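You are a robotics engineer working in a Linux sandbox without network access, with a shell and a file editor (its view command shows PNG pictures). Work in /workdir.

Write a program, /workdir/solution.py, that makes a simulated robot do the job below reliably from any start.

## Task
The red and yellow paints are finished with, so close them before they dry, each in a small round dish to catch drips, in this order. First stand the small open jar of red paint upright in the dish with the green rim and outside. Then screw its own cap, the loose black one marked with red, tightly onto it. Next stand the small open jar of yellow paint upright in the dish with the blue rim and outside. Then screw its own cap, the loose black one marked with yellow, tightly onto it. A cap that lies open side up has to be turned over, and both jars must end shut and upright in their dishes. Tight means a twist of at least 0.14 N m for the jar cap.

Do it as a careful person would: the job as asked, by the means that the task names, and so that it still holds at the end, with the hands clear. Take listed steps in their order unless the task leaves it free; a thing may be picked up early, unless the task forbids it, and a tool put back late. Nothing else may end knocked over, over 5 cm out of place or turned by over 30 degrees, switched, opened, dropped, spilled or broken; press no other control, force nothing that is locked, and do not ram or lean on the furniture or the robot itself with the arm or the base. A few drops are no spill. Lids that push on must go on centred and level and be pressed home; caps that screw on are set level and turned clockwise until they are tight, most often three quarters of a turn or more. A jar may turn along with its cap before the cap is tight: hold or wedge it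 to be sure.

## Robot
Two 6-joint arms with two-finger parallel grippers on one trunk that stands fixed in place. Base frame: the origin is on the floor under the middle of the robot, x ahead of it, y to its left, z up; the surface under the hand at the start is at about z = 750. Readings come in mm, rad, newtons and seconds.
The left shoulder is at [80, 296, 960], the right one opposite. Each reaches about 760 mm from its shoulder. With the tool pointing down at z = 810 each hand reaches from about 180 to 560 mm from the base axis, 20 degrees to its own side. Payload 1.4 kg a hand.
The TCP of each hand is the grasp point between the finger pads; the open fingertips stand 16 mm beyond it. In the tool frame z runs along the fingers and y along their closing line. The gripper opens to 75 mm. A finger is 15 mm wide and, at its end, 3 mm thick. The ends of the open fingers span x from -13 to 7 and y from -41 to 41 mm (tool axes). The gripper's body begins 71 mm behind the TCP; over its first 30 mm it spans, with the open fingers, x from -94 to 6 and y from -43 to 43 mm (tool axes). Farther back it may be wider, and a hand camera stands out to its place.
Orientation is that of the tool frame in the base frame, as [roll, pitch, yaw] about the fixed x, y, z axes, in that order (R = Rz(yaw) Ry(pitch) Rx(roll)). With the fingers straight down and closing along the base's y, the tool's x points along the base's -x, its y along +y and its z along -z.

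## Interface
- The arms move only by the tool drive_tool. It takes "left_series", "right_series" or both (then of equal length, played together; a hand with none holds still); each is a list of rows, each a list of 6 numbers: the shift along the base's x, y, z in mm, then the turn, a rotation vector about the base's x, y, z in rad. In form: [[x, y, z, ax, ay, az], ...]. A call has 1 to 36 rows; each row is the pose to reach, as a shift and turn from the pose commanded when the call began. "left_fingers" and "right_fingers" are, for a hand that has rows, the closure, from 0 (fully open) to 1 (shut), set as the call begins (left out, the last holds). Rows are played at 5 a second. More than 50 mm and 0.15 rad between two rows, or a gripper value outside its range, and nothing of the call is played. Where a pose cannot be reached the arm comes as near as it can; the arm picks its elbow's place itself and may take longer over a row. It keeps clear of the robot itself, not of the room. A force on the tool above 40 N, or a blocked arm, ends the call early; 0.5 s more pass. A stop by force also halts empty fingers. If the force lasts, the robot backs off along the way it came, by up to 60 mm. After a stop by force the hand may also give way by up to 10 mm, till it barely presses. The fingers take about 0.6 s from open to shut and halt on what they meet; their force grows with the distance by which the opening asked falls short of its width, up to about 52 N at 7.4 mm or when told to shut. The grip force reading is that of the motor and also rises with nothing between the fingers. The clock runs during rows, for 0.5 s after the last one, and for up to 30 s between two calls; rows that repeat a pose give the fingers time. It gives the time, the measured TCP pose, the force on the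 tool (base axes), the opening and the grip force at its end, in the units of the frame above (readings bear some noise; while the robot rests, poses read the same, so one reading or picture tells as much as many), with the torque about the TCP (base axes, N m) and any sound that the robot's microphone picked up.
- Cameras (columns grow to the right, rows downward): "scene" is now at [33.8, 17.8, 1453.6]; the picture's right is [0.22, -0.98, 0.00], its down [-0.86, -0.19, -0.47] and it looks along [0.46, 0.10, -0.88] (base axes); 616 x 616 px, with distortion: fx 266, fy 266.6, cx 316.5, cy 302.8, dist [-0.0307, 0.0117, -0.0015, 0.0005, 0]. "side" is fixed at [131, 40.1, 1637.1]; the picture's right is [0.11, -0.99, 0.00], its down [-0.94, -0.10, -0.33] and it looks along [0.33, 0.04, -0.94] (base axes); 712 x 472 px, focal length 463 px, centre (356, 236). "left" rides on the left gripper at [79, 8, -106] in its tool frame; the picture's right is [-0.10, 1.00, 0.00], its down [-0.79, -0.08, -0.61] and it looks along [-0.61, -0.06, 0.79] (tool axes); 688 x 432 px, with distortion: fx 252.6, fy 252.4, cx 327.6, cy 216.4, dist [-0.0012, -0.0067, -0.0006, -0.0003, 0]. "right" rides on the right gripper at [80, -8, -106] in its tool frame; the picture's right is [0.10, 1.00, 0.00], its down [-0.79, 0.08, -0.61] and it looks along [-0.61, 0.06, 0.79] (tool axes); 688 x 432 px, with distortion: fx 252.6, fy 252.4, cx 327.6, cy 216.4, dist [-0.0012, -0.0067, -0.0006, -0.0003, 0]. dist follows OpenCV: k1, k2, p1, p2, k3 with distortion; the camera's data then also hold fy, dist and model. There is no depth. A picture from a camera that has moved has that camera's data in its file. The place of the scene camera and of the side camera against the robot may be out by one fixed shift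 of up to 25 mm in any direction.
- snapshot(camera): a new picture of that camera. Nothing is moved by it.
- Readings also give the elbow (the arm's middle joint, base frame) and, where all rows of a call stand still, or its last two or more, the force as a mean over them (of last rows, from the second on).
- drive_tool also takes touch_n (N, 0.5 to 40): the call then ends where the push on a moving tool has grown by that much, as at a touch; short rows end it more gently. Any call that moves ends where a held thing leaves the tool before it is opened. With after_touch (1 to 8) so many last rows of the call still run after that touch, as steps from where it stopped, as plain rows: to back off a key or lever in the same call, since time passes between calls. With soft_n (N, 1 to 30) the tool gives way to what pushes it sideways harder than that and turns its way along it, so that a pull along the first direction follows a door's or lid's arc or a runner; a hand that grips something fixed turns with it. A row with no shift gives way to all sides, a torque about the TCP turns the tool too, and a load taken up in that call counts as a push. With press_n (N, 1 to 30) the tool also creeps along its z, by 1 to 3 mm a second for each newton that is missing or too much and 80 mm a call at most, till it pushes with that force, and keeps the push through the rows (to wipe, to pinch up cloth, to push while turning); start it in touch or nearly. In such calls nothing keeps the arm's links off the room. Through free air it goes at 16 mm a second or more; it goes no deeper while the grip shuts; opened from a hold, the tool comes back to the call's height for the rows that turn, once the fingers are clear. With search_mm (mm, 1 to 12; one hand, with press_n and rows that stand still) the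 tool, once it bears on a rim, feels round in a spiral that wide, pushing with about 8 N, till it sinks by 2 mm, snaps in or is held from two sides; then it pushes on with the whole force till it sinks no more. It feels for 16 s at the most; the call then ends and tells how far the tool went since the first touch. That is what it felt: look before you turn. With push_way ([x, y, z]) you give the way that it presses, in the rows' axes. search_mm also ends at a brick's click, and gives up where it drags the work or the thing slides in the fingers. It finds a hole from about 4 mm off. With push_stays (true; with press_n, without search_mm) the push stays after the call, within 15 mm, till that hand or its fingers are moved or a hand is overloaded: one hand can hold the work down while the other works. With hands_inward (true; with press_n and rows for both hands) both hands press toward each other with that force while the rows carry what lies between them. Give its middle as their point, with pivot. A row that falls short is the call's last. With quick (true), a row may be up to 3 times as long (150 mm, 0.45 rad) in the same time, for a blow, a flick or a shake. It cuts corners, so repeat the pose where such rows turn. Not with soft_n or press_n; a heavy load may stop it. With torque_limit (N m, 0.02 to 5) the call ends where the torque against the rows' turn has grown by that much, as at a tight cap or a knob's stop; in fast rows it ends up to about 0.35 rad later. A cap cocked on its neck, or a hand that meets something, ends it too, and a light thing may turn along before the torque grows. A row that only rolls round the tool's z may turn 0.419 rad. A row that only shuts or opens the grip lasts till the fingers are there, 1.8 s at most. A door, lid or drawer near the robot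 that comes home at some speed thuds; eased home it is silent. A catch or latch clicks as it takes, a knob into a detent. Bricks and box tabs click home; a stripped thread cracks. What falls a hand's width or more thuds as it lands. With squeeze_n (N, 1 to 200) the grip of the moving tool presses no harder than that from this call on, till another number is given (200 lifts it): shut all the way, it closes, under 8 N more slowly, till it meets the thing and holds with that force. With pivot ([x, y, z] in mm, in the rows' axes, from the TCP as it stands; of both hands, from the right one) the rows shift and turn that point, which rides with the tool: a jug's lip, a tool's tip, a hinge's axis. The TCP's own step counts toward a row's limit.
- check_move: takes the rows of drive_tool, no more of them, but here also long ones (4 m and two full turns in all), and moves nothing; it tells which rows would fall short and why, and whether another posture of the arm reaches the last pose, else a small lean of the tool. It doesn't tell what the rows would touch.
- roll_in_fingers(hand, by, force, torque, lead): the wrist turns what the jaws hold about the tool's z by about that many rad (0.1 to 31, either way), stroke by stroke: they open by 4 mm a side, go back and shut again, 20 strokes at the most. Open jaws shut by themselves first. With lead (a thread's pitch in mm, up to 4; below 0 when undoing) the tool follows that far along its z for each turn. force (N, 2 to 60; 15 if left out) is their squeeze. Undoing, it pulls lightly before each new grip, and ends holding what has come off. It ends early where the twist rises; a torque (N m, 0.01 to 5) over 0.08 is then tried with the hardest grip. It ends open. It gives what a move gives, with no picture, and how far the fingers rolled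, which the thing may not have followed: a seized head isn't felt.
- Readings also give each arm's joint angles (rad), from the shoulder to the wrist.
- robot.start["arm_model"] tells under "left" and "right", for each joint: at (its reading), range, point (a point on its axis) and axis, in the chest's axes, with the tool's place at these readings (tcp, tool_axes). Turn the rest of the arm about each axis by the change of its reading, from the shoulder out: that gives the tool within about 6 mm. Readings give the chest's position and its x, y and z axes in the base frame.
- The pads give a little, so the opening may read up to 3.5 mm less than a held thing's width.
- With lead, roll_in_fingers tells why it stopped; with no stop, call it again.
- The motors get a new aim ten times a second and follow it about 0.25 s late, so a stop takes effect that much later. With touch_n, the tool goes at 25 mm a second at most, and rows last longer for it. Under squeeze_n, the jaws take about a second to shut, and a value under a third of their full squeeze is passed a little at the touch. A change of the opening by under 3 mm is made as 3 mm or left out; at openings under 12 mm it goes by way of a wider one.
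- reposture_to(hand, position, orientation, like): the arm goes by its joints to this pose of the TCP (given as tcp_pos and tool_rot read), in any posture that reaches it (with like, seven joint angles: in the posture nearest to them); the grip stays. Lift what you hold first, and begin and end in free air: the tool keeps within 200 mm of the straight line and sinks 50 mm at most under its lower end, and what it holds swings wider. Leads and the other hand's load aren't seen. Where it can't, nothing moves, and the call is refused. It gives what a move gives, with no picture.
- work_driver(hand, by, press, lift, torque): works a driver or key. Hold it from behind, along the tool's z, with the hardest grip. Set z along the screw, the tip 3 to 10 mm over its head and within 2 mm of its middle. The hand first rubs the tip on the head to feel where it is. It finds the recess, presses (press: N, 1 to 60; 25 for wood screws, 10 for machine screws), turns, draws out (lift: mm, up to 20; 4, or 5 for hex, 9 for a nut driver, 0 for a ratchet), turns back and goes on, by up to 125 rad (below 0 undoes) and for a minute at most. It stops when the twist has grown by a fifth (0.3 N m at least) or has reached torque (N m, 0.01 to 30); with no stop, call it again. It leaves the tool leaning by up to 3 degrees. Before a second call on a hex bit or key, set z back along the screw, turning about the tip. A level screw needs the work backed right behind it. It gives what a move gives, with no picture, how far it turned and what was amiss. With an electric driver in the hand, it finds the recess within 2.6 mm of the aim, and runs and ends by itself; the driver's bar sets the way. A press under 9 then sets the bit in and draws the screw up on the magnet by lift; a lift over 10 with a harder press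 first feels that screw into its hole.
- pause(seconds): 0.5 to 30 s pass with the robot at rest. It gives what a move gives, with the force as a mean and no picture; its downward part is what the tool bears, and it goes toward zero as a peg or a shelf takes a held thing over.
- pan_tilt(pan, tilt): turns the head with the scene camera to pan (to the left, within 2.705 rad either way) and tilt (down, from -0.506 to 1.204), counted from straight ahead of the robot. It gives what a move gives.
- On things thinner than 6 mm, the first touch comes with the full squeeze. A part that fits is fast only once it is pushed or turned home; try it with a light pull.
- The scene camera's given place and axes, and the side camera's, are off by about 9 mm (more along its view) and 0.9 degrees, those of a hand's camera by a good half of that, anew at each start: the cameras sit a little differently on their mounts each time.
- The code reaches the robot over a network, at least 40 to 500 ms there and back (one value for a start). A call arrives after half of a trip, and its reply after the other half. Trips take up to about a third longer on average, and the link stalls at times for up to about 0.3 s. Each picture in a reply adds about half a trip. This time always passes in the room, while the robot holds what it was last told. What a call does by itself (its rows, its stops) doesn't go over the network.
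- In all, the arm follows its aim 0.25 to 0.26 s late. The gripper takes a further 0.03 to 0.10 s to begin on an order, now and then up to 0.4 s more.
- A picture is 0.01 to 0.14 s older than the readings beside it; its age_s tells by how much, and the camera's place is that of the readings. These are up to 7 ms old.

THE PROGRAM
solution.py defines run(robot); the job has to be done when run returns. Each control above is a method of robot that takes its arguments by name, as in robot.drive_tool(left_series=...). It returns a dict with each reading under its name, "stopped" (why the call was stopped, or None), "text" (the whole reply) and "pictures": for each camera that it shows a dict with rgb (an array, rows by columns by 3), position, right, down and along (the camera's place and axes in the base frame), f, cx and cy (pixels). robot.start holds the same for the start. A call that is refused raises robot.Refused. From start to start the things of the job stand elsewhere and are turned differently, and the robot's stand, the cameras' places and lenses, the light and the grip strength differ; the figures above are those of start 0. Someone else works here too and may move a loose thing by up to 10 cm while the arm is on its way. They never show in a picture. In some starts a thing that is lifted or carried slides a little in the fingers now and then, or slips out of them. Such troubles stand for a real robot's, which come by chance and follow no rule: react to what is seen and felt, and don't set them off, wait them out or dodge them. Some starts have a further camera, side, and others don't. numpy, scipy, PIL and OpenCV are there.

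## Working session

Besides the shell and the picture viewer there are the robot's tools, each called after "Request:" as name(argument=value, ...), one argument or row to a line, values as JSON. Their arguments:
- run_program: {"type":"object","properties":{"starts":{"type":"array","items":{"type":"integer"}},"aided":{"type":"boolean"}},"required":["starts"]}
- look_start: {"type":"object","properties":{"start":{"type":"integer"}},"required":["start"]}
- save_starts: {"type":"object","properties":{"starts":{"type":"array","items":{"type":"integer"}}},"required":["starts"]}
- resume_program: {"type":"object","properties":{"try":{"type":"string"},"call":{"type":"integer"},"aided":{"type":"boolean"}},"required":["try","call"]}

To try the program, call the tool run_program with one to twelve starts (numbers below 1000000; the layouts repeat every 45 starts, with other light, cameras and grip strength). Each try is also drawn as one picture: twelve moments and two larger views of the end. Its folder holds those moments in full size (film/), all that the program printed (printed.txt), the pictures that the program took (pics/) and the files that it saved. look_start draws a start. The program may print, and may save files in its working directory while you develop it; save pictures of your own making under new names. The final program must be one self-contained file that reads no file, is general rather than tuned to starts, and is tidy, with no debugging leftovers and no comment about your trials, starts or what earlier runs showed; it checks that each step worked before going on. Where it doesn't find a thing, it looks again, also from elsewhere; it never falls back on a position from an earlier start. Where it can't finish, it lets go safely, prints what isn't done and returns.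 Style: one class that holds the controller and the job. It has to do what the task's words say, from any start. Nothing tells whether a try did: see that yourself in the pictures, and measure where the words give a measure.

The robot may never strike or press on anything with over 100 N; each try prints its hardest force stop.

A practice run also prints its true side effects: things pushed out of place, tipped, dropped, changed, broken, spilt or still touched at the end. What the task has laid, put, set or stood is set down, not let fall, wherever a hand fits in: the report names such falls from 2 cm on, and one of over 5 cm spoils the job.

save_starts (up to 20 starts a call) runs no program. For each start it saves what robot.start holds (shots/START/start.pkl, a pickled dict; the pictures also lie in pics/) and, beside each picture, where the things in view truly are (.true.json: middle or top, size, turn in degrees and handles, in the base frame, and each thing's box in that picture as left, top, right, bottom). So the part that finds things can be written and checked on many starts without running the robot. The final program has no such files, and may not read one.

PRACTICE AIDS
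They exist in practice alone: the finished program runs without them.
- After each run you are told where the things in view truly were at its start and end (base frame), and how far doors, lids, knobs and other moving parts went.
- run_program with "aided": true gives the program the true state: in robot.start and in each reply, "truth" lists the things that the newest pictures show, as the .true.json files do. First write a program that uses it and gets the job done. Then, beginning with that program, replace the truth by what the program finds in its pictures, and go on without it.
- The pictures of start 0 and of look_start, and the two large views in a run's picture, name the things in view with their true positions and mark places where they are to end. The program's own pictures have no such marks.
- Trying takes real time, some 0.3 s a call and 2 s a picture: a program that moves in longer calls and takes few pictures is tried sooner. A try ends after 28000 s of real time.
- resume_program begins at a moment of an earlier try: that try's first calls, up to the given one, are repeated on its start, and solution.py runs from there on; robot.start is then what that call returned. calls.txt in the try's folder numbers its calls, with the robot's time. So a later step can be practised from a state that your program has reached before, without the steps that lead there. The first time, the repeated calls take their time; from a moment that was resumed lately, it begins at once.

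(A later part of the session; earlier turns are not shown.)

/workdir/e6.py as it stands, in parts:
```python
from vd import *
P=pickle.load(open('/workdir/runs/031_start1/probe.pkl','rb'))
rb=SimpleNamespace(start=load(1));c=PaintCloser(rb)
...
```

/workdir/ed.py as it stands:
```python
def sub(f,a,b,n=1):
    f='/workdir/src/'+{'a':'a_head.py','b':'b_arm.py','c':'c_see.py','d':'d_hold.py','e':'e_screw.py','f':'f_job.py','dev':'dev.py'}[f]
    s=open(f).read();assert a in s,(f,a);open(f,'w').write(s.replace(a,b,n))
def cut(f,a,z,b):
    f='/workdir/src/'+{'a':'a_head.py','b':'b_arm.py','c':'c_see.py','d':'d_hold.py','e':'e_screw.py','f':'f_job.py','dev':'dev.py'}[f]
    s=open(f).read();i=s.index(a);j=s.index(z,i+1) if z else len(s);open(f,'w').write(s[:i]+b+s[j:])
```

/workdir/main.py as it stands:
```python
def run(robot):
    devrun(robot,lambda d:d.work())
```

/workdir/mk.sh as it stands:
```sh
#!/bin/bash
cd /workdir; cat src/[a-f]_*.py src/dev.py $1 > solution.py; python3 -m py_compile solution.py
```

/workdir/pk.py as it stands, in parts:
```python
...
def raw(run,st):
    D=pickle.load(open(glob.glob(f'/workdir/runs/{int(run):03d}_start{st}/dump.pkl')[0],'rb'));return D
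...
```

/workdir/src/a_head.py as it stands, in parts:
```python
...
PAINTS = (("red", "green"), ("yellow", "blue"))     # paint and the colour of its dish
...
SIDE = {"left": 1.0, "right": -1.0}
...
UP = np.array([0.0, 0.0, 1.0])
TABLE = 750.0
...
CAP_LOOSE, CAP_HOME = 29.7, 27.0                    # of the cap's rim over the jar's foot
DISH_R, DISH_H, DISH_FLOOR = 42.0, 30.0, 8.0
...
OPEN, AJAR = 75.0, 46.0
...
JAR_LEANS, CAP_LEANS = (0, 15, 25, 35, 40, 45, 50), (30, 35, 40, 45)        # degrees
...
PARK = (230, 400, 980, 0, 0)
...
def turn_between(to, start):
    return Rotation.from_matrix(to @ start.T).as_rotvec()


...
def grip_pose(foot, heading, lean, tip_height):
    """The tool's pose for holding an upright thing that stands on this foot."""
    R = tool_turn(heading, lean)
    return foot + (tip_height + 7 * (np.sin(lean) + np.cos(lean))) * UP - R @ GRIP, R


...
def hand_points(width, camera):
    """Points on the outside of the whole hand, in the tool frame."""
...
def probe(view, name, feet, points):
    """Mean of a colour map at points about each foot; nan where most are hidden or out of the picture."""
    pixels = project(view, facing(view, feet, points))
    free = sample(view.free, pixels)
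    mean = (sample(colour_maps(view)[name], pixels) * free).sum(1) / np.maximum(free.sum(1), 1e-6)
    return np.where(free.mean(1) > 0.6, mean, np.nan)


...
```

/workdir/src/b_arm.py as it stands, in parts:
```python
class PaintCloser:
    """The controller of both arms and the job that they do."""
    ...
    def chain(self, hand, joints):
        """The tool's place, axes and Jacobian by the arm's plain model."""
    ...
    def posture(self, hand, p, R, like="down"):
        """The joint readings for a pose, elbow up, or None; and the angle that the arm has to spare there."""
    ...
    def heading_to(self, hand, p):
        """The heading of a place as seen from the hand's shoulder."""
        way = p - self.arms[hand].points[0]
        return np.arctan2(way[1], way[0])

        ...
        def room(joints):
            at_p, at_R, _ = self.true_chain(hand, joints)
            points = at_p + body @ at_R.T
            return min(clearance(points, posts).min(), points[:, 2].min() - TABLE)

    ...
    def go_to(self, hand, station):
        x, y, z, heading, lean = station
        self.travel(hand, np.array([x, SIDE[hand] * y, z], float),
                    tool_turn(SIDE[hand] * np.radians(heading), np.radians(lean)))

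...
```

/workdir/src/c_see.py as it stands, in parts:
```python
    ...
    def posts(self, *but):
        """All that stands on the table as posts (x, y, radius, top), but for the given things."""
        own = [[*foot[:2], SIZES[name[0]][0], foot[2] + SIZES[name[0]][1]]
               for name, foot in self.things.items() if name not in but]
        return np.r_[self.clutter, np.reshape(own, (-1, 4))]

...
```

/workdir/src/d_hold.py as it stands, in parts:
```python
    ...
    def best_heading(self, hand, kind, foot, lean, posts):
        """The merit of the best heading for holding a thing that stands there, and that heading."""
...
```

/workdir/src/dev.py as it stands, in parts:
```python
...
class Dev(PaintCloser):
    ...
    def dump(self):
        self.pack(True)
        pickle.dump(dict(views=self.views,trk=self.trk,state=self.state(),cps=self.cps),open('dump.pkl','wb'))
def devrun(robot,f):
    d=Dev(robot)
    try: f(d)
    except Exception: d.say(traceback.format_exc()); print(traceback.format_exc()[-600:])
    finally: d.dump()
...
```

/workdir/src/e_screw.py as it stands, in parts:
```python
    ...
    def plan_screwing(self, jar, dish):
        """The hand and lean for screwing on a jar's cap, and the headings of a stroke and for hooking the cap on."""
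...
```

```bash
cd /workdir; cat pk.py; cat py; cat lg.sh; tail -3 runs/032_start4/dev.txt; ls runs/032_start4
```

```text
from vd import *
import re,vd
def raw(run,st):
    D=pickle.load(open(glob.glob(f'/workdir/runs/{int(run):03d}_start{st}/dump.pkl')[0],'rb'));return D
def unpack(d):
    v=SimpleNamespace(**d);v.rgb=cv2.imdecode(v.rgb,1).astype(np.float32);v.free=np.unpackbits(v.free)[:v.rgb.shape[0]*v.rgb.shape[1]].reshape(v.rgb.shape[:2]).astype(np.float32);return v
def refinds(run,st):
    k=None
    for l in open(glob.glob(f'/workdir/runs/{run:03d}_start{st}/dev.txt')[0]):
        m=re.search(r'look (\d+)',l)
        if m:k=int(m.group(1))
        m=re.search(r"refind \[\('(\w+)', '(\w+)'\)\] -> \[(.*?)\]",l)
        if m: yield k,(m.group(1),m.group(2)),np.array(m.group(3).split(),float)
if __name__=='__main__':
  ims=[]
  for st in (0,1,2,10):
    D=raw(22,st);out={}
    for k,n,foot in refinds(22,st):
        d=D['views'][k]
        if n[0]!='jar' or not d['load']:continue
        R=d['R']@d['mount'][1].T;p=d['p']-R@d['mount'][0];L=d['load'];cap=p+R@(L.foot+6*L.axis)
        T={t['name'][-3:]:np.array(t['centre'],float) for t in d['truth'] if np.linalg.norm(np.array(t['centre'])[:2]-foot[:2])<30}
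        if 'cap' in T and 'jar' in T:
            e=((T['cap']-T['jar'])-(cap-foot-18*UP))@R
            if n not in out:
                v=unpack(d);ims.append(crop(v,foot+50*UP,70,3.2,[(foot+ring(NECK_R,36,count=36),(0,255,0)),(foot+ring(MOUTH_R,36,count=36),(0,255,255)),(foot+ring(JAR_R,0),(0,0,255)),(p+(L.foot+ring(CAP_R,0))@R.T,(255,0,255)),(p+(L.foot+ring(LABEL_R,-CAP_H))@R.T,(255,255,0))]))
            out.setdefault(n,[]).append(np.r_[e,L.foot])
    for n,e in out.items(): print(st,n,len(e),np.mean(e,0),np.std(e,0)[:3],[np.mean(e[i:i+12],0)[:3] for i in range(0,len(e),12)])
  mont(ims,'v/a.png',4,1)
#!/bin/bash
cd /workdir; PYTHONPATH=/workdir:$PYTHONPATH python3 "$@"
#!/bin/bash
cut -c1-260 runs/$1/dev.txt | grep -v "^ *File\|^  *[~a-z]\| grip " | sed -E 's/^ *[0-9.]+ +TRUTH(.*)/    > \1/' | tr -s ' ' | awk '/^ >/{printf "%s",$0;next}{printf "\n%s",$0}'; echo
  61.8 CP 0 call 32 stock
  61.8 {('dish', 'green'): array([266.95, 115.68, 750.  ]), ('jar', 'red'): array([507.5, -77.5, 750. ]), ('cap', 'red'): array([509.5,  -5. , 750. ]), ('dish', 'blue'): array([ 309.88, -206.88,  750.  ]), ('jar', 'yellow'): array([ 596.5, -128.5,  750. ]), ('cap', 'yellow'): array([602.83,  -8.33, 750.  ])}
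  61.8 TRUTH [('paint jar', [514.0, -65.0, 768.0], 0), ('mixing dish', [270.0, 124.0, 765.0], 0), ('paint jar', [603.0, -115.0, 768.0], 0), ('mixing dish', [318.0, -197.0, 765.0], 0), ('number block', [499.0, 354.0, 767.0], 0), ('number block', [495.0, 292.0, 767.0], 0), ('number block', [499.0, 230.0, 767.0], 0), ('letter block', [560.0, 360.0, 767.0], 0), ('fine brush', [551.0, -435.0, 759.0], 5), ('round brush', [551.0, -413.0, 760.0], 5), ('thick brush', [551.0, -457.0, 761.0], 6), ('letter block', [564.0, 298.0, 767.0], 0), ('jar cap', [519.0, -176.0, 783.0], 0), ('paint jar', [519.0, -176.0, 768.0], 0), ('letter block', [560.0, 236.0, 767.0], 0), ('brush rest', [595.0, -435.0, 758.0], 0)]
calls.txt
dev.txt
dump.pkl
film
film.png
pics
printed.txt
solution.py
```

```bash
cd /workdir && cat > pl.py <<'EOF'
from pk import *
import sys,time
from multiprocessing import Pool
def load(st):
    D=raw(32 if st<10 else 33,st);c=PaintCloser.__new__(PaintCloser);vars(c).update(D['state']);return c,D
def best(c,name,hands,leans,goal=None):
    plans=[]
    for hand in hands:
        for lean in np.radians(leans):
            merit,heading=c.best_heading(hand,name[0],c.things[name],lean,c.posts(name))
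            if goal and np.isfinite(merit):
                merit=min(merit,c.best_heading(hand,name[0],c.things[goal]+DISH_FLOOR*UP,lean,c.posts(name,goal))[0])
            plans.append((merit-3*lean,hand,heading,lean))
    m,h,hd,l=max(plans);return '%5.1f %s hd%4d l%2d'%(m,h[0],np.degrees(hd),round(np.degrees(l)))
def one(st):
    c,D=load(st);out=[];T=D['views'][0]['truth']
    allT={}
    for v in D['views']:
        for t in v['truth'] or []:
            if t['centre'] is not None: allT[(t['name'],tuple(t['centre']))]=t
    off=[]
    for n,f in c.things.items():
        k={'jar':'paint jar','cap':'jar cap','dish':'mixing dish'}[n[0]]
        d=[np.array(cc)[:2]-f[:2] for (nm,cc) in allT if nm==k]
        off.append(min(d,key=np.linalg.norm))
    off=np.array(off);out.append('%2d n%d off %s spread %.1f clutter %d bare %d'%(st,len(c.things),off.mean(0).round(),np.abs(off-off.mean(0)).max(),len(c.clutter),len(c.bare)))
    for paint,col in PAINTS:
        jar,cap,dish=('jar',paint),('cap',paint),('dish',col)
        s='   %-6s jar %s direct %s | any %s |'%(paint,c.things[jar][:2].round(),best(c,jar,SIDE,JAR_LEANS,dish),best(c,jar,SIDE,JAR_LEANS))
        c.things[jar]=c.things[dish]+DISH_FLOOR*UP
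        try:
            p=c.plan_screwing(jar,dish);s+=' screw %s %s l%d span %d hooks %d'%(c.things[dish][:2].round(),p.hand[0],round(np.degrees(p.lean)),round(np.degrees(p.first-p.last)),len(p.hooks))
            s+=' | cap %s %s user %.1f'%(c.things[cap][:2].round(),best(c,cap,SIDE,CAP_LEANS),c.best_heading(p.hand,'cap',c.things[cap],p.lean,c.posts(cap))[0])
        except Setback as e: s+=' NOSCREW'
        c.things[cap]=c.things[jar]+CAP_HOME*UP
        out.append(s)
    return '\n'.join(out)
if __name__=='__main__':
    with Pool(4) as P:
        for r in P.imap(one,range(20)): print(r,flush=True)
EOF
nproc; time ./py pl.py
```

```text
2
 0 n6 off [-5.  5.] spread 46.7 clutter 969 bare 1044
   red    jar [592. -28.] direct   0.4 r hd  17 l40 | any   0.4 r hd  17 l40 | screw [331. 177.] l l0 span 160 hooks 17 | cap [571.  96.]   6.4 l hd -21 l30 user -inf
   yellow jar [656. -28.] direct  -1.0 r hd   4 l50 | any  -1.0 r hd   4 l50 | screw [339. -55.] r l0 span 160 hooks 17 | cap [665.  93.]   5.4 l hd -13 l45 user -infmultiprocessing.pool.RemoteTraceback: 
"""
Traceback (most recent call last):
  File "/workdir/pl.py", line 25, in one
    off.append(min(d,key=np.linalg.norm))
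               ~~~^^^^^^^^^^^^^^^^^^^^^^
ValueError: min() iterable argument is empty
"""

The above exception was the direct cause of the following exception:

Traceback (most recent call last):
  File "/workdir/pl.py", line 40, in <module>
    for r in P.imap(one,range(20)): print(r,flush=True)
             ~~~~~~^^^^^^^^^^^^^^^
ValueError: min() iterable argument is empty

real	0m48.176s
user	1m25.299s
sys	0m10.165s
```

```bash
cd /workdir && python3 - <<'EOF'
s=open('pl.py').read()
s=s.replace("        off.append(min(d,key=np.linalg.norm))","        if d and (n[0]!='cap' or min(map(np.linalg.norm,d))<25): off.append(min(d,key=np.linalg.norm))")
s=s.replace("len(c.things),off","len(c.things)*10+len(off),off").replace("Pool(4)","Pool(2)")
open('pl.py','w').write(s)
EOF
export OMP_NUM_THREADS=1; time ./py pl.py
```

```text
 0 n64 off [-5.  8.] spread 6.1 clutter 969 bare 1044
   red    jar [592. -28.] direct   0.4 r hd  17 l40 | any   0.4 r hd  17 l40 | screw [331. 177.] l l0 span 160 hooks 17 | cap [571.  96.]   6.4 l hd -21 l30 user -inf
   yellow jar [656. -28.] direct  -1.0 r hd   4 l50 | any  -1.0 r hd   4 l50 | screw [339. -55.] r l0 span 160 hooks 17 | cap [665.  93.]   5.4 l hd -13 l45 user -inf
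 1 n64 off [ 3. 20.] spread 8.0 clutter 1029 bare 1036
   red    jar [552. -24.] direct   6.7 r hd  29 l25 | any   6.7 r hd  29 l25 | screw [410.  94.] l l0 span 160 hooks 17 | cap [565.  33.]   6.4 l hd -27 l30 user -inf
   yellow jar [647. -92.] direct  -0.2 r hd   4 l40 | any  -0.2 r hd   4 l40 | screw [ 322. -154.] r l0 span 160 hooks 17 | cap [657.  27.]  -1.1 l hd -14 l45 user -inf
 2 n64 off [-4.  4.] spread 1.6 clutter 1009 bare 1068
   red    jar [591. -71.] direct   0.9 r hd  18 l35 | any   0.9 r hd  18 l35 | screw [397.  78.] l l0 span 160 hooks 17 | cap [568.  52.]   6.4 l hd -25 l30 user -inf
   yellow jar [656. -71.] direct  -1.5 r hd  16 l40 | any   0.7 r hd  -3 l45 | screw [ 300. -140.] r l0 span 160 hooks 13 | cap [662.  51.]   5.6 l hd -22 l45 user -inf
 3 n64 off [-5.  6.] spread 2.0 clutter 876 bare 891
   red    jar [542. -24.] direct   0.7 r hd   9 l40 | any   0.7 r hd   9 l40 | screw [401.  87.] l l0 span 160 hooks 17 | cap [521. 100.]   6.4 l hd -23 l30 user 3.1
   yellow jar [608. -23.] direct  -0.6 r hd   1 l40 | any  -0.6 r hd   1 l40 | screw [351. -48.] r l0 span 160 hooks 17 | cap [615.  98.]   6.4 l hd -20 l30 user -inf
 4 n64 off [ 6. 11.] spread 3.0 clutter 835 bare 957
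   red    jar [508. -78.] direct   6.9 r hd  26 l15 | any   7.2 r hd  26 l15 | screw [267. 116.] l l0 span 80 hooks 5 | cap [510.  -5.]   6.4 r hd  33 l30 user -inf
   yellow jar [ 596. -128.] direct   1.0 r hd   2 l25 | any   1.0 r hd   2 l25 | screw [ 310. -207.] r l0 span 160 hooks 10 | cap [603.  -8.]   5.9 l hd -29 l40 user -inf
 5 n64 off [4. 3.] spread 2.4 clutter 689 bare 753
   red    jar [484. -70.] direct   1.4 r hd   3 l15 | any   1.4 r hd   3 l15 | screw [274. 115.] l l0 span 100 hooks 9 | cap [462.  53.]   6.4 r hd  41 l30 user 4.3
   yellow jar [550. -70.] direct   2.0 r hd   0 l25 | any   2.0 r hd   0 l25 | screw [ 291. -122.] r l0 span 160 hooks 12 | cap [556.  50.]   6.4 l hd -26 l30 user -inf
 6 n64 off [-2. -6.] spread 2.7 clutter 908 bare 913
   red    jar [505.  44.] direct   7.2 l hd -29 l15 | any   7.2 l hd -29 l15 | screw [311. 132.] l l0 span 160 hooks 14 | cap [516. 113.]   6.4 l hd -22 l30 user 2.1
   yellow jar [606.  -7.] direct  -0.3 r hd   8 l40 | any  -0.3 r hd   8 l40 | screw [400. -62.] r l0 span 160 hooks 17 | cap [609. 114.]   6.4 l hd -18 l30 user -inf
 7 n64 off [-7.  5.] spread 3.2 clutter 1244 bare 1060
   red    jar [565. -35.] direct   6.7 r hd  27 l25 | any   6.7 r hd  27 l25 | screw [372. 132.] l l0 span 160 hooks 17 | cap [573.  49.]   6.4 l hd -26 l30 user -inf
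   yellow jar [660. -73.] direct  -0.0 r hd   5 l45 | any  -0.0 r hd   5 l45 | screw [ 384. -140.] r l0 span 160 hooks 17 | cap [666.  48.]   4.6 l hd -17 l45 user -inf
 8 n64 off [ 3. -1.] spread 1.1 clutter 1080 bare 1031
   red    jar [ 585. -116.] direct   4.9 r hd   0 l45 | any   4.9 r hd   0 l45 | screw [320.  90.] l l0 span 160 hooks 14 | cap [561.   8.]   6.4 r hd  31 l30 user -inf
   yellow jar [ 650. -113.] direct   0.0 r hd   7 l40 | any   0.5 r hd   7 l40 | screw [ 315. -170.] r l0 span 160 hooks 17 | cap [654.   7.]  -inf r hd  27 l45 user -inf
 9 n64 off [ 9. -6.] spread 1.9 clutter 1072 bare 1037
   red    jar [562. -16.] direct   6.2 r hd  29 l35 | any   6.2 r hd  29 l35 | screw [420.  94.] l l0 span 160 hooks 17 | cap [555.  63.]   6.4 l hd -25 l30 user -inf
   yellow jar [644. -58.] direct  -0.2 r hd   2 l45 | any  -0.2 r hd   2 l45 | screw [ 408. -122.] r l0 span 160 hooks 17 | cap [648.  64.]   5.9 l hd -21 l40 user -inf
10 n64 off [-10.  -7.] spread 2.9 clutter 1372 bare 973
   red    jar [548. -57.] direct   2.5 r hd   6 l35 | any   2.5 r hd   6 l35 | screw [268. 146.] l l0 span 110 hooks 1 | cap [524.  65.]   6.4 r hd  38 l30 user -inf
   yellow jar [614. -55.] direct   0.7 r hd   8 l35 | any   0.7 r hd   8 l35 | screw [ 411. -100.] r l0 span 160 hooks 17 | cap [616.  66.]   6.2 l hd -22 l35 user -inf
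11 n64 off [-4. -7.] spread 4.7 clutter 951 bare 1016
   red    jar [ 542. -108.] direct   2.3 r hd   6 l45 | any   2.3 r hd   6 l45 | screw [292.  50.] l l0 span 90 hooks 8 | cap [517.  16.]   6.4 r hd  34 l30 user -inf
   yellow jar [ 608. -104.] direct  -5.6 l hd -36 l50 | any   0.6 r hd   9 l35 | screw [ 258. -157.] l l20 span 80 hooks 6 | cap [609.  17.]   5.9 l hd -27 l40 user -inf
12 n64 off [ -5. -16.] spread 5.7 clutter 1291 bare 1034
   red    jar [570. -42.] direct   6.2 r hd  26 l35 | any   6.2 r hd  26 l35 | screw [333.  80.] l l0 span 160 hooks 17 | cap [567.  25.]   6.4 l hd -28 l30 user -inf
   yellow jar [659. -93.] direct  -0.7 r hd   4 l45 | any  -0.7 r hd   4 l45 | screw [ 410. -136.] r l0 span 160 hooks 17 | cap [660.  26.]   3.8 l hd -19 l45 user -inf
13 n64 off [-12.  11.] spread 4.4 clutter 967 bare 946
   red    jar [498. -26.] direct   7.2 r hd  32 l15 | any   7.2 r hd  32 l15 | screw [401.  68.] l l0 span 160 hooks 17 | cap [530.  44.]   6.4 l hd -28 l30 user -inf
   yellow jar [614. -80.] direct   0.5 r hd   6 l35 | any   0.9 r hd   6 l40 | screw [ 320. -172.] r l0 span 160 hooks 17 | cap [623.  40.]   5.9 l hd -24 l40 user -inf
14 n64 off [-3. -1.] spread 1.4 clutter 1189 bare 900
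   red    jar [516. -16.] direct   6.7 r hd  31 l25 | any   6.7 r hd  31 l25 | screw [371.  51.] l l0 span 160 hooks 17 | cap [518.  58.]   6.4 l hd -27 l30 user -inf
   yellow jar [606. -64.] direct   1.0 r hd   8 l40 | any   1.0 r hd   8 l40 | screw [ 363. -140.] r l0 span 160 hooks 17 | cap [611.  58.]   6.2 l hd -23 l35 user -inf
15 n64 off [ 1. -1.] spread 0.8 clutter 769 bare 915
   red    jar [516.  26.] direct   6.7 r hd  35 l25 | any   6.7 r hd  35 l25 | screw [325. 125.] l l0 span 160 hooks 17 | cap [512. 108.]   6.4 l hd -23 l30 user 3.8
   yellow jar [601. -13.] direct   0.1 r hd  -2 l40 | any   0.1 r hd  -2 l40 | screw [295. -70.] r l0 span 110 hooks 10 | cap [606. 107.]   6.4 l hd -19 l30 user -inf
16 n64 off [-4.  6.] spread 1.7 clutter 857 bare 912
   red    jar [542. -73.] direct   4.2 r hd   0 l45 | any   4.2 r hd   0 l45 | screw [358.  85.] l l0 span 160 hooks 17 | cap [518.  52.]   6.4 r hd  37 l30 user -inf
   yellow jar [606. -72.] direct   0.7 r hd   7 l40 | any   0.7 r hd   7 l40 | screw [ 352. -149.] r l0 span 160 hooks 17 | cap [612.  50.]   6.2 l hd -24 l35 user -inf
17 n64 off [13.  1.] spread 1.9 clutter 1061 bare 863
   red    jar [510. -46.] direct   6.0 r hd   9 l25 | any   6.7 l hd -37 l25 | screw [328. 121.] l l0 span 160 hooks 17 | cap [504.  55.]   6.4 r hd  38 l30 user -inf
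   yellow jar [590. -68.] direct   0.6 r hd   8 l35 | any   1.1 r hd   8 l40 | screw [ 300. -145.] r l0 span 160 hooks 14 | cap [596.  54.]   6.4 l hd -24 l30 user -inf
18 n64 off [ 3. 18.] spread 9.4 clutter 883 bare 977
   red    jar [ 532. -138.] direct   2.4 r hd   8 l35 | any   2.4 r hd   8 l35 | NOSCREW
   yellow jar [ 598. -139.] direct   1.2 r hd   1 l25 | any   1.2 r hd   1 l25 | screw [ 390. -164.] r l0 span 160 hooks 17 | cap [608. -19.]   5.9 l hd -30 l40 user -inf
19 n64 off [-3.  0.] spread 0.7 clutter 1014 bare 1039
   red    jar [569. -36.] direct   6.0 r hd  22 l35 | any   6.0 r hd  22 l35 | screw [450.  66.] l l0 span 160 hooks 12 | cap [568.  56.]   6.4 l hd -25 l30 user -inf
   yellow jar [656. -65.] direct  -0.7 r hd  -3 l50 | any  -0.7 r hd  -3 l50 | screw [ 469. -113.] r l0 span 160 hooks 17 | cap [660.  56.]   5.6 l hd -22 l45 user -inf
real	3m13.179s
user	5m54.799s
sys	0m16.866s
```

```bash
cd /workdir && cat t13.py; ls runs | tail -30 | tr '\n' ' '; cat runs/031*/printed.txt | cut -c1-250 | head -70; cat runs/031*/dev.txt | cut -c1-250 | head -60
```

```text
def run(robot):
    def f(d):
        for h in SIDE: d.go_to(h,PARK)
        rng=np.random.default_rng(0);out=[]
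        while len(out)<500:
            h=('left','right')[len(out)%2];A=d.arms[h]
            foot=np.array([rng.uniform(220,430),SIDE[h]*rng.uniform(-120,280),rng.choice([750,758,785,820,850])])
            lean=np.radians(rng.choice([0,0,10,20,30,35,40,45,50]));aside=np.radians(rng.uniform(-85,85))
            p,R=grip_pose(foot,d.heading_to(h,foot)+aside,lean,6)
            q,spare=d.posture(h,p,R)
            if q is None or (q[2]<2.0 and rng.random()<0.7): continue
            path=[A.aim+s*(q-A.aim) for s in (0.33,0.66,1)];rows=[]
            for j in path:
                pp,RR,_=d.chain(h,j);rows.append([*map(float,pp-A.aim_pose[0]),*map(float,turn_between(RR,A.aim_pose[1]))])
            try: t=robot.check_move(**{h+'_series':rows})['text']
            except robot.Refused as e: t='REFUSED '+str(e)
            out.append((h,foot,lean,aside,q,p,R,t))
        pickle.dump(out,open('probe.pkl','wb'))
        for o in out[:6]: d.say(o[-1])
    devrun(robot,f)
024_start0 025_start0 025_start1 025_start2 025_start3 026_start3 027_start3 028_start3 029_start3 031_start1 032_start0 032_start1 032_start2 032_start3 032_start4 032_start5 032_start6 032_start7 032_start8 032_start9 033_start10 033_start11 033_start12 033_start13 033_start14 033_start15 033_start16 033_start17 033_start18 033_start19    7.5 every row is in reach
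   7.5 every row is in reach
   7.5 every row is in reach
   7.5 every row is in reach
   7.5 every row is in reach
   7.5 every row is in reach
```

```bash
cd /workdir && cat > pl2.py <<'EOF'
from pl import *
import collections
P=pickle.load(open('runs/031_start1/probe.pkl','rb'))
c,D=load(1)
print({h:c.arms[h].limits.round(2).tolist() for h in SIDE})
rows=[]
for h,foot,lean,aside,q,p,R,t in P:
    pts=p+c.hand_points(h,75)@R.T;r=np.linalg.norm(pts[:,:2],axis=1);k=r.argmin()
    rows.append((r[k],pts[k].round(),q[2].round(2),h,foot.round(),round(np.degrees(lean)),round(np.degrees(aside)),t[:150].replace('\n',' ')))
rows.sort(key=lambda r:r[0])
for r in rows[:110]:
    if r[2]<2.55: print('%.0f'%r[0],*r[1:])
EOF
./py pl2.py
```

```text
{'left': [[-2.58, 3.02], [-1.54, 2.06], [0.54, 3.05], [-1.54, 1.54], [0.03, 3.11], [-2.06, 2.06]], 'right': [[-2.58, 3.02], [-1.54, 2.06], [0.54, 3.05], [-1.54, 1.54], [0.03, 3.11], [-2.06, 2.06]]}
67 [ 57. -35. 956.] 2.45 right [ 225. -109.  758.] 45 -73 right hand would fall short: row 3 (row 3: the arm would meet the robot's body; short by 79.0 mm and 0.332 rad; no clear posture reaches the last pose
67 [  65.   14. 1028.] 2.28 left [226. -61. 820.] 45 30 left hand would fall short: row 3 (row 3: the arm would meet the robot's body; short by 16.0 mm and 0.035 rad; no clear posture reaches the last pose 
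71 [ 63.  33. 964.] 2.03 right [221.  89. 750.] 40 -48 right hand would fall short: row 3 (row 3: the arm would meet the robot's body; short by 137.0 mm and 0.227 rad; no clear posture reaches the last pos
71 [ 62.  35. 942.] 1.96 right [252.   2. 750.] 50 -77 right hand would fall short: row 3 (row 3: the arm would meet the robot's body; short by 125.0 mm and 0.367 rad; no clear posture reaches the last pos
85 [ 77. -36. 958.] 2.32 right [ 239. -108.  750.] 45 -81 right hand would fall short: row 3 (row 3: the arm would meet the robot's body; short by 83.0 mm and 0.367 rad; no clear posture reaches the last pose
88 [ 87.  11. 985.] 2.23 right [226.  40. 750.] 35 -39 right hand would fall short: row 3 (row 3: the arm would meet the robot's body; short by 113.0 mm and 0.192 rad; no clear posture reaches the last pos
90 [  86.   27. 1042.] 2.39 left [244.  52. 820.] 40 51 every row is in reach
100 [  97.   28. 1072.] 2.26 left [254.  -2. 850.] 40 35 every row is in reach
105 [ 104.   13. 1007.] 2.02 right [257. -35. 785.] 40 -82 right hand would fall short: row 3 (row 3: the arm would meet the robot's body; short by 45.0 mm and 0.14 rad; no clear posture reaches the last pose 
109 [  83.   71. 1072.] 2.5 left [238. 113. 850.] 40 50 every row is in reach
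113 [113.  -4. 940.] 2.23 right [310.  23. 758.] 50 -45 right hand would fall short: row 3 (row 3: the arm would meet the robot's body; short by 47.0 mm and 0.105 rad; no clear posture reaches the last pose
117 [103.  57. 919.] 1.63 right [246.  89. 850.] 30 -57 every row is in reach
118 [118.  -8. 972.] 2.19 left [268. -62. 750.] 40 29 left hand would fall short: row 3 (row 3: the arm would meet the robot's body; short by 79.0 mm and 0.122 rad; no clear posture reaches the last pose 
121 [121.  12. 839.] 2.15 left [224.  33. 750.] 10 -71 left hand would fall short: row 3 (row 3: the arm would meet the robot's body; short by 51.0 mm and 0.227 rad; no clear posture reaches the last pose 
123 [121. -21. 966.] 2.18 left [295. -55. 758.] 45 35 left hand would fall short: row 3 (row 3: the arm would meet the robot's body; short by 57.0 mm and 0.087 rad; no clear posture reaches the last pose 
125 [ 91.  86. 854.] 2.52 left [235. 114. 785.] 30 58 left hand would fall short: row 3 (row 3: the arm would meet the robot's body; short by 9.0 mm and 0.017 rad; no clear posture reaches the last pose f
129 [128. -13. 899.] 2.19 right [237. -63. 785.] 10 -84 every row is in reach
134 [ 122.   54. 1058.] 2.3 left [276. -34. 850.] 45 17 every row is in reach
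136 [131.  36. 953.] 2.1 left [224.  51. 850.] 20 -70 every row is in reach
136 [123.  56. 830.] 2.31 left [229. 101. 758.] 0 -72 left hand would fall short: row 3 (row 3: the arm would meet the robot's body; short by 48.0 mm and 0.244 rad; no clear posture reaches the last pose 
136 [132.  31. 890.] 2.25 left [223.  73. 758.] 0 80 every row is in reach
136 [ 113.   75. 1002.] 2.52 left [300. 144. 820.] 50 53 left hand would fall short: row 3 (row 3: the arm would meet the robot's body; short by 24.0 mm and 0.105 rad; no clear posture reaches the last pose 
138 [128.  52. 943.] 2.26 left [242. 123. 850.] 20 77 every row is in reach
138 [133.  39. 856.] 2.14 left [248.   3. 758.] 20 33 left hand would fall short: row 3 (row 3: the arm would meet the robot's body; short by 21.0 mm and 0.017 rad; no clear posture reaches the last pose 
139 [126. -58. 977.] 2.47 right [311.   1. 785.] 50 -23 right hand would fall short: row 3 (row 3: the arm would meet the robot's body; short by 8.0 mm and 0.017 rad; no clear posture reaches the last pose 
140 [135. -37. 977.] 2.43 right [327. -18. 785.] 50 -31 every row is in reach
141 [ 140.  -10. 1072.] 2.09 right [289.  50. 850.] 40 -23 every row is in reach
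141 [140. -20. 861.] 2.08 right [234. -18. 758.] 20 79 right hand would fall short: row 3 (row 3: the arm would meet the robot's body; short by 14.0 mm and 0.07 rad; no clear posture reaches the last pose 
147 [147.  -1. 899.] 2.34 left [225.  30. 785.] 30 -48 every row is in reach
148 [ 139.   51. 1103.] 2.29 left [246.  -5. 850.] 35 9 every row is in reach
151 [ 150.  -14. 1002.] 2.13 right [342.  39. 820.] 50 -35 every row is in reach
152 [ 125.  -88. 1042.] 2.39 right [ 255. -231.  850.] 50 -77 every row is in reach
154 [153. -12. 854.] 2.1 right [296. -47. 785.] 30 -66 every row is in reach
155 [150. -40. 888.] 1.68 left [243. -56. 785.] 20 -83 every row is in reach
156 [139. -70. 882.] 2.3 right [ 236. -100.  750.] 0 -74 every row is in reach
158 [158.   1. 891.] 2.49 left [224. -25. 785.] 45 -25 left hand would fall short: row 3 (row 3: the arm would meet the robot's body; short by 9.0 mm and 0.035 rad; no clear posture reaches the last pose f
158 [127.  95. 993.] 2.51 left [258. 214. 785.] 45 76 left hand would fall short: row 3 (row 3: the arm would meet the robot's body; short by 29.0 mm and 0.209 rad; no clear posture reaches the last pose 
159 [158. -12. 958.] 2.16 left [334. -37. 750.] 45 32 every row is in reach
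161 [160.  13. 912.] 2.03 right [234.  18. 820.] 20 5 every row is in reach
161 [159.  26. 881.] 2.01 right [220.  -6. 785.] 10 -18 every row is in reach
162 [156. -40. 876.] 1.84 left [306. -30. 820.] 35 58 every row is in reach
163 [155.  50. 944.] 2.13 right [225.  55. 820.] 45 49 every row is in reach
164 [125. 106. 922.] 2.33 left [226. 160. 850.] 0 -77 every row is in reach
164 [152.  62. 932.] 2.5 left [321. 168. 750.] 50 59 every row is in reach
165 [160.  39. 993.] 2.3 left [300.  11. 758.] 35 26 left hand would fall short: row 3 (row 3: the arm would meet the robot's body; short by 28.0 mm and 0.052 rad; no clear posture reaches the last pose 
166 [165. -22. 884.] 2.17 left [229. -42. 758.] 50 -57 every row is in reach
166 [165. -22. 985.] 2.14 right [292. -86. 750.] 35 -82 right hand would fall short: row 3 (row 3: the arm would meet the robot's body; short by 27.0 mm and 0.07 rad; no clear posture reaches the last pose 
168 [156. -62. 903.] 2.06 left [233. -50. 785.] 35 -51 every row is in reach
169 [168. -18. 888.] 2.05 right [261. -32. 785.] 20 75 every row is in reach
169 [169. -16. 920.] 2.47 right [259.   2. 850.] 45 0 every row is in reach
170 [169.  17. 923.] 2.09 left [258.  48. 820.] 20 -65 every row is in reach
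173 [ 132. -113.  982.] 2.08 right [ 232. -100.  850.] 0 -50 every row is in reach
174 [151. -87. 819.] 1.7 left [294. -57. 750.] 30 69 left hand would fall short: row 3 (row 3: the arm would meet the robot's body; short by 53.0 mm and 0.07 rad; no clear posture reaches the last pose f
175 [170. -43. 953.] 1.92 right [264. -44. 850.] 20 84 every row is in reach
175 [ 172.  -32. 1042.] 2.08 right [ 313. -165.  850.] 50 -81 every row is in reach
175 [155. -83. 964.] 1.69 left [ 320. -106.  750.] 40 49 left hand would fall short: row 3 (row 3: the arm would meet the robot's body; short by 15.0 mm and 0.017 rad; no clear posture reaches the last pose 
175 [174. -20. 874.] 2.47 left [242.  -4. 750.] 45 -38 every row is in reach
176 [171. -43. 916.] 2.11 right [238. -60. 820.] 10 5 every row is in reach
177 [ 136. -113.  854.] 2.54 right [ 272. -170.  785.] 30 -60 right hand would fall short: row 3 (row 3: the arm would meet the robot's body; short by 7.0 mm and 0.017 rad; no clear posture reaches the last pose 
178 [174.  37. 940.] 2.26 left [372.  16. 758.] 50 36 every row is in reach
179 [160.  80. 977.] 2.39 left [315. 196. 785.] 50 68 every row is in reach
179 [ 157.  -87. 1020.] 2.49 right [299. -83. 785.] 35 -28 right hand would fall short: row 3 (row 3: the arm would meet the robot's body; short by 25.0 mm and 0.052 rad; no clear posture reaches the last pose
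180 [176.  36. 972.] 2.32 left [336.  35. 750.] 40 32 every row is in reach
180 [179. -16. 830.] 2.24 right [ 237. -115.  758.] 0 39 every row is in reach
182 [155.  95. 874.] 1.6 right [255.  62. 785.] 10 61 every row is in reach
182 [163.  80. 890.] 1.96 left [261.  56. 758.] 0 37 every row is in reach
182 [177. -44. 820.] 2.21 left [251. -99. 750.] 45 -17 every row is in reach
182 [172. -60. 891.] 2.13 left [240. -63. 750.] 40 -44 every row is in reach
184 [184.  -5. 963.] 2.14 right [239. -91. 850.] 10 33 every row is in reach
184 [178.  45. 972.] 1.9 right [328. 101. 750.] 40 -24 every row is in reach
184 [179.  43. 911.] 2.05 left [237.   9. 785.] 50 -75 every row is in reach
185 [177. -55. 861.] 2.15 right [271. -66. 758.] 20 81 every row is in reach
186 [180.  46. 971.] 2.12 right [251.  28. 850.] 40 43 every row is in reach
186 [ 153. -106.  892.] 1.17 left [ 232. -103.  820.] 0 -55 every row is in reach
187 [136. 128. 967.] 2.21 left [239. 112. 850.] 10 29 every row is in reach
187 [187.  17. 899.] 2.31 left [262.  53. 785.] 30 -52 every row is in reach
188 [ 157. -103.  857.] 1.21 left [ 236. -110.  785.] 0 -62 left hand would fall short: row 3 (row 3: the arm would meet the robot's body; short by 21.0 mm and 0.07 rad; no clear posture reaches the last pose f
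190 [ 144.  124. 1085.] 2.47 left [284.  98. 850.] 35 19 every row is in reach
190 [182.  54. 952.] 1.87 left [282.  63. 820.] 0 53 every row is in reach
190 [190.  -6. 884.] 2.01 right [251.  23. 758.] 50 69 every row is in reach
190 [ 189.  -19. 1018.] 2.13 right [364. -77. 820.] 45 -55 every row is in reach
191 [190. -14. 822.] 2.1 right [275. -91. 750.] 0 59 every row is in reach
193 [191.  20. 876.] 2.04 left [270.  15. 758.] 35 -74 every row is in reach
193 [187. -46. 830.] 2.31 right [ 248. -143.  758.] 0 48 every row is in reach
193 [184. -60. 966.] 2.29 right [275.  91. 750.] 50 12 every row is in reach
194 [ 182.  -65. 1020.] 2.28 right [315. -14. 785.] 35 -14 every row is in reach
194 [194.   8. 920.] 2.28 right [279.  44. 850.] 45 11 every row is in reach
195 [ 189.  -50. 1028.] 2.31 right [366. -55. 820.] 45 -30 every row is in reach
197 [194. -33. 931.] 2.32 right [278. -24. 850.] 35 5 every row is in reach
```

```bash
cd /workdir && python3 - <<'EOF'
from ed import *
sub('a',"(tip_height + 7 * (np.sin(lean) + np.cos(lean)))","(tip_height + 7 * (abs(np.sin(lean)) + np.cos(lean)))")
EOF
./mk.sh main.py; cat > pl3.py <<'EOF'
from pl import *
c,D=load(19);c.clutter=np.zeros((0,4));c.things={}
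for x in (215,230,245,260,280):
  for y in (0,45,90,140,190):
    s='%d %3d '%(x,y)
    for lean in (-30,-20,-10,0):
        foot=np.array([x,y,TABLE+DISH_FLOOR+CAP_HOME]);hand='left';t=''
        for a in range(80,-81,-10):
            h=c.heading_to(hand,foot)+np.radians(a)
            def ok(l,rise): return c.posture(hand,*grip_pose(foot+rise*UP,h,np.radians(l),2))[1]>0.08
            t+='.' if not ok(lean,0) else 'H' if ok(lean,64) and ok(lean+20,9) else 'o'
        s+=' %d %s'%(lean,t)
    print(s)
print('far')
for x,y in ((640,0),(655,0),(665,0),(675,0),(665,-10),(690,0)):
  for lean in (40,45,50):
    foot=np.array([x,y,TABLE]);r=[]
    for a in (-20,-10,0,10,20,30):
        p,R=grip_pose(foot,c.heading_to('left',foot)+np.radians(a),np.radians(lean),2);q=c.posture('left',p,R)[0];q2=c.posture('left',p+70*UP,R)[0]
        r.append('-' if q is None else '%.2f/%.2f'%(q[2],0 if q2 is None else q2[2]))
    print(x,y,lean,r,'room %.1f'%c.room('left',p,R,AJAR,np.zeros((0,4))))
for lean in (0,-10,-20,-30):
    print(lean,[ (r,c.posture('left',*grip_pose(np.array([80+r*0.8,296-r*0.6,TABLE+z]),-0.64,np.radians(lean),2))[1].__round__(2)) for r in (320,360,400,440,480) for z in (0,70)])
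EOF
./py pl3.py
```

```text
215   0  -30 ................. -20 ................. -10 ................. 0 .................
215  45  -30 ................. -20 ................. -10 ................. 0 .................
215  90  -30 .ooooo........... -20 ................. -10 ................. 0 .................
215 140  -30 ooooHHHHo........ -20 ..oooHHoo........ -10 ....oooo......... 0 .....oo..........
215 190  -30 ooHHHHHHHHHH..... -20 .ooooooooooo..... -10 ..oooooooooo..... 0 .................
230   0  -30 ....o............ -20 ................. -10 ................. 0 .................
230  45  -30 ..oooooo......... -20 ......o.......... -10 ................. 0 .................
230  90  -30 ooooooooo........ -20 ....oooo......... -10 ......o.......... 0 .................
230 140  -30 oooHHHHHHHHH..... -20 oooooHHHHHHH..... -10 ...oooHHHHHH..... 0 .....ooooooo.....
230 190  -30 oHHHHHHHHHHHH.... -20 ooooHHHHHHHHH.... -10 .oooooooooooo.... 0 .....ooooooo.....
245   0  -30 oooo............. -20 .....oooo........ -10 ................. 0 .................
245  45  -30 ooooooo.......... -20 ....ooooo........ -10 .......o......... 0 .................
245  90  -30 ooooooooooo...... -20 ..ooooHHHHH...... -10 .....oooooH...... 0 ......ooooH......
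245 140  -30 ooHHHHHHHHHHH.... -20 ooooHHHHHHHHH.... -10 ..oooHHHHHHHH.... 0 ....ooooooooo....
245 190  -30 HHHHHHHHHHHHHH... -20 ooHHHHHHHHHHHH... -10 ooooooooooooooo.. 0 ..ooooooooooooo..
260   0  -30 oooo............. -20 ...ooooooooo..... -10 ......oooooHo.... 0 .......ooooH.....
260  45  -30 oooooo.....o..... -20 oooooooHoHHH..... -10 .....ooHHHHH..... 0 .......oooHH.....
260  90  -30 ooooHoooooooH.... -20 oooooHHHHHHHH.... -10 ....ooHHHHHHH.... 0 .....ooHHHHHH....
260 140  -30 HHHHHHHHooHHHH... -20 ooooHHHHHHHHHH... -10 oooooHHHHHHHHH... 0 ....oooooooooo...
260 190  -30 HHHHHHHHHHHHHHH.. -20 HHHHHHHHHHHHHHH.. -10 oooooooooooooooo. 0 ooooooooooooooooo
280   0  -30 ooo.............. -20 oooooooo.ooooH... -10 ....oooHHHHHHH... 0 ......ooHHHHHH...
280  45  -30 ooooo.......oo... -20 oooooHoooooHHH... -10 ...oooHHHHHHHH... 0 .....ooHHHHHHH...
280  90  -30 HHHHoooooooooH... -20 ooooHHHHHHHHHH... -10 oooooHHHHHHHHH... 0 ....ooHHHHHHHHH..
280 140  -30 HHHHHHoooooHHHH.. -20 HHHHHHHHHHHHHHH.. -10 ooooHHHHHHHHHHH.. 0 oooooHoooooHHHHHH
280 190  -30 HHHHHHHHHHHHHHHH. -20 HHHHHHHHHHHHHHHHH -10 HHHHHHHHHHHHHHHHH 0 HooooooooooooooHH
far
640 0 40 ['-', '0.58/0.00', '0.62/0.00', '0.58/0.00', '-', '-'] room 31.6
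640 0 45 ['0.79/0.70', '0.88/0.80', '0.91/0.83', '0.88/0.80', '0.79/0.69', '0.61/0.00'] room 19.0
640 0 50 ['1.00/0.95', '1.07/1.02', '1.09/1.05', '1.07/1.02', '0.99/0.94', '0.85/0.78'] room 5.4
655 0 40 ['-', '-', '-', '-', '-', '-'] room 31.6
655 0 45 ['-', '0.69/0.00', '0.73/0.62', '0.69/0.00', '-', '-'] room 19.0
655 0 50 ['0.84/0.78', '0.93/0.88', '0.96/0.91', '0.93/0.87', '0.84/0.77', '0.65/0.00'] room 5.4
665 0 40 ['-', '-', '-', '-', '-', '-'] room 31.6
665 0 45 ['-', '-', '-', '-', '-', '-'] room 19.0
665 0 50 ['0.71/0.63', '0.82/0.76', '0.85/0.79', '0.82/0.75', '0.71/0.62', '-'] room 5.4
675 0 40 ['-', '-', '-', '-', '-', '-'] room 31.6
675 0 45 ['-', '-', '-', '-', '-', '-'] room 19.0
675 0 50 ['-', '0.68/0.60', '0.72/0.65', '0.68/0.59', '-', '-'] room 5.4
665 -10 40 ['-', '-', '-', '-', '-', '-'] room 31.6
665 -10 45 ['-', '-', '-', '-', '-', '-'] room 19.0
665 -10 50 ['0.63/0.00', '0.75/0.68', '0.79/0.72', '0.75/0.68', '0.62/0.00', '-'] room 5.4
690 0 40 ['-', '-', '-', '-', '-', '-'] room 31.6
690 0 45 ['-', '-', '-', '-', '-', '-'] room 19.0
690 0 50 ['-', '-', '-', '-', '-', '-'] room 5.4
0 [(320, np.float64(0.71)), (320, np.float64(0.6)), (360, np.float64(0.73)), (360, np.float64(0.51)), (400, np.float64(0.6)), (400, np.float64(0.39)), (440, np.float64(0.24)), (440, np.float64(0.1)), (480, -1.0), (480, -1.0)]
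-10 [(320, np.float64(0.57)), (320, np.float64(0.36)), (360, np.float64(0.44)), (360, np.float64(0.24)), (400, np.float64(0.22)), (400, np.float64(0.05)), (440, -1.0), (440, -1.0), (480, -1.0), (480, -1.0)]
-20 [(320, np.float64(0.31)), (320, np.float64(0.12)), (360, np.float64(0.12)), (360, -1.0), (400, -1.0), (400, -1.0), (440, -1.0), (440, -1.0), (480, -1.0), (480, -1.0)]
-30 [(320, np.float64(0.02)), (320, -1.0), (360, -1.0), (360, -1.0), (400, -1.0), (400, -1.0), (440, -1.0), (440, -1.0), (480, -1.0), (480, -1.0)]
```

```bash
cd /workdir && cat > t13.py <<'EOF'
def run(robot):
    def f(d):
        for h in SIDE: d.go_to(h,PARK)
        rng=np.random.default_rng(1);out=[]
        while len(out)<900:
            h=('left','right')[len(out)%2];A=d.arms[h]
            foot=np.array([rng.uniform(190,300),SIDE[h]*rng.uniform(-60,240),rng.choice([758,785,785,820,850])])
            lean=np.radians(rng.choice([-20,-10,0,0,0,10,20,20,30,40]));aside=np.radians(rng.uniform(-85,85))
            p,R=grip_pose(foot,d.heading_to(h,foot)+aside,lean,6)
            q,spare=d.posture(h,p,R)
            if q is None or q[2]>2.62 or (spare>0.1 and rng.random()<0.85): continue
            path=[A.aim+s*(q-A.aim) for s in (0.33,0.66,1)];rows=[]
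            for j in path:
                pp,RR,_=d.chain(h,j);rows.append([*map(float,pp-A.aim_pose[0]),*map(float,turn_between(RR,A.aim_pose[1]))])
            try: t=robot.check_move(**{h+'_series':rows})['text']
            except robot.Refused as e: t='REFUSED '+str(e)
            out.append((h,foot,lean,aside,q,p,R,t))
        pickle.dump(out,open('probe.pkl','wb'))
    devrun(robot,f)
EOF
./mk.sh t13.py
```

```text
(no output)
```

Request:
run_program(
  starts=[1],
  aided=true,
)

```text
start 1: the program ran to its end; ended at 156 s after 902 calls; force stops 0; side effects: none; picture: runs/034_start1/film.png
truly, at the start (base frame, mm): 
truly, at the end (base frame, mm): paint jar middle [555.0, 0.0, 768.0], turned -72.0 degrees; mixing dish middle [406.0, 112.0, 765.0], turned 51.0 degrees; paint jar middle [653.0, -65.0, 768.0], turned -90.0 degrees; mixing dish middle [331.0, -142.0, 765.0], turned -130.0 degrees; number block middle [549.0, 404.0, 767.0], turned -95.0 degrees; number block middle [545.0, 342.0, 767.0], turned -78.0 degrees; number block middle [549.0, 280.0, 767.0], turned -93.0 degrees; fine brush middle [601.0, -385.0, 759.0], turned 0.0 degrees; letter block middle [610.0, 410.0, 767.0], turned -83.0 degrees; round brush middle [601.0, -363.0, 760.0], turned 0.0 degrees; thick brush middle [601.0, -407.0, 761.0], turned 0.0 degrees; letter block middle [614.0, 348.0, 767.0], turned -99.0 degrees
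```

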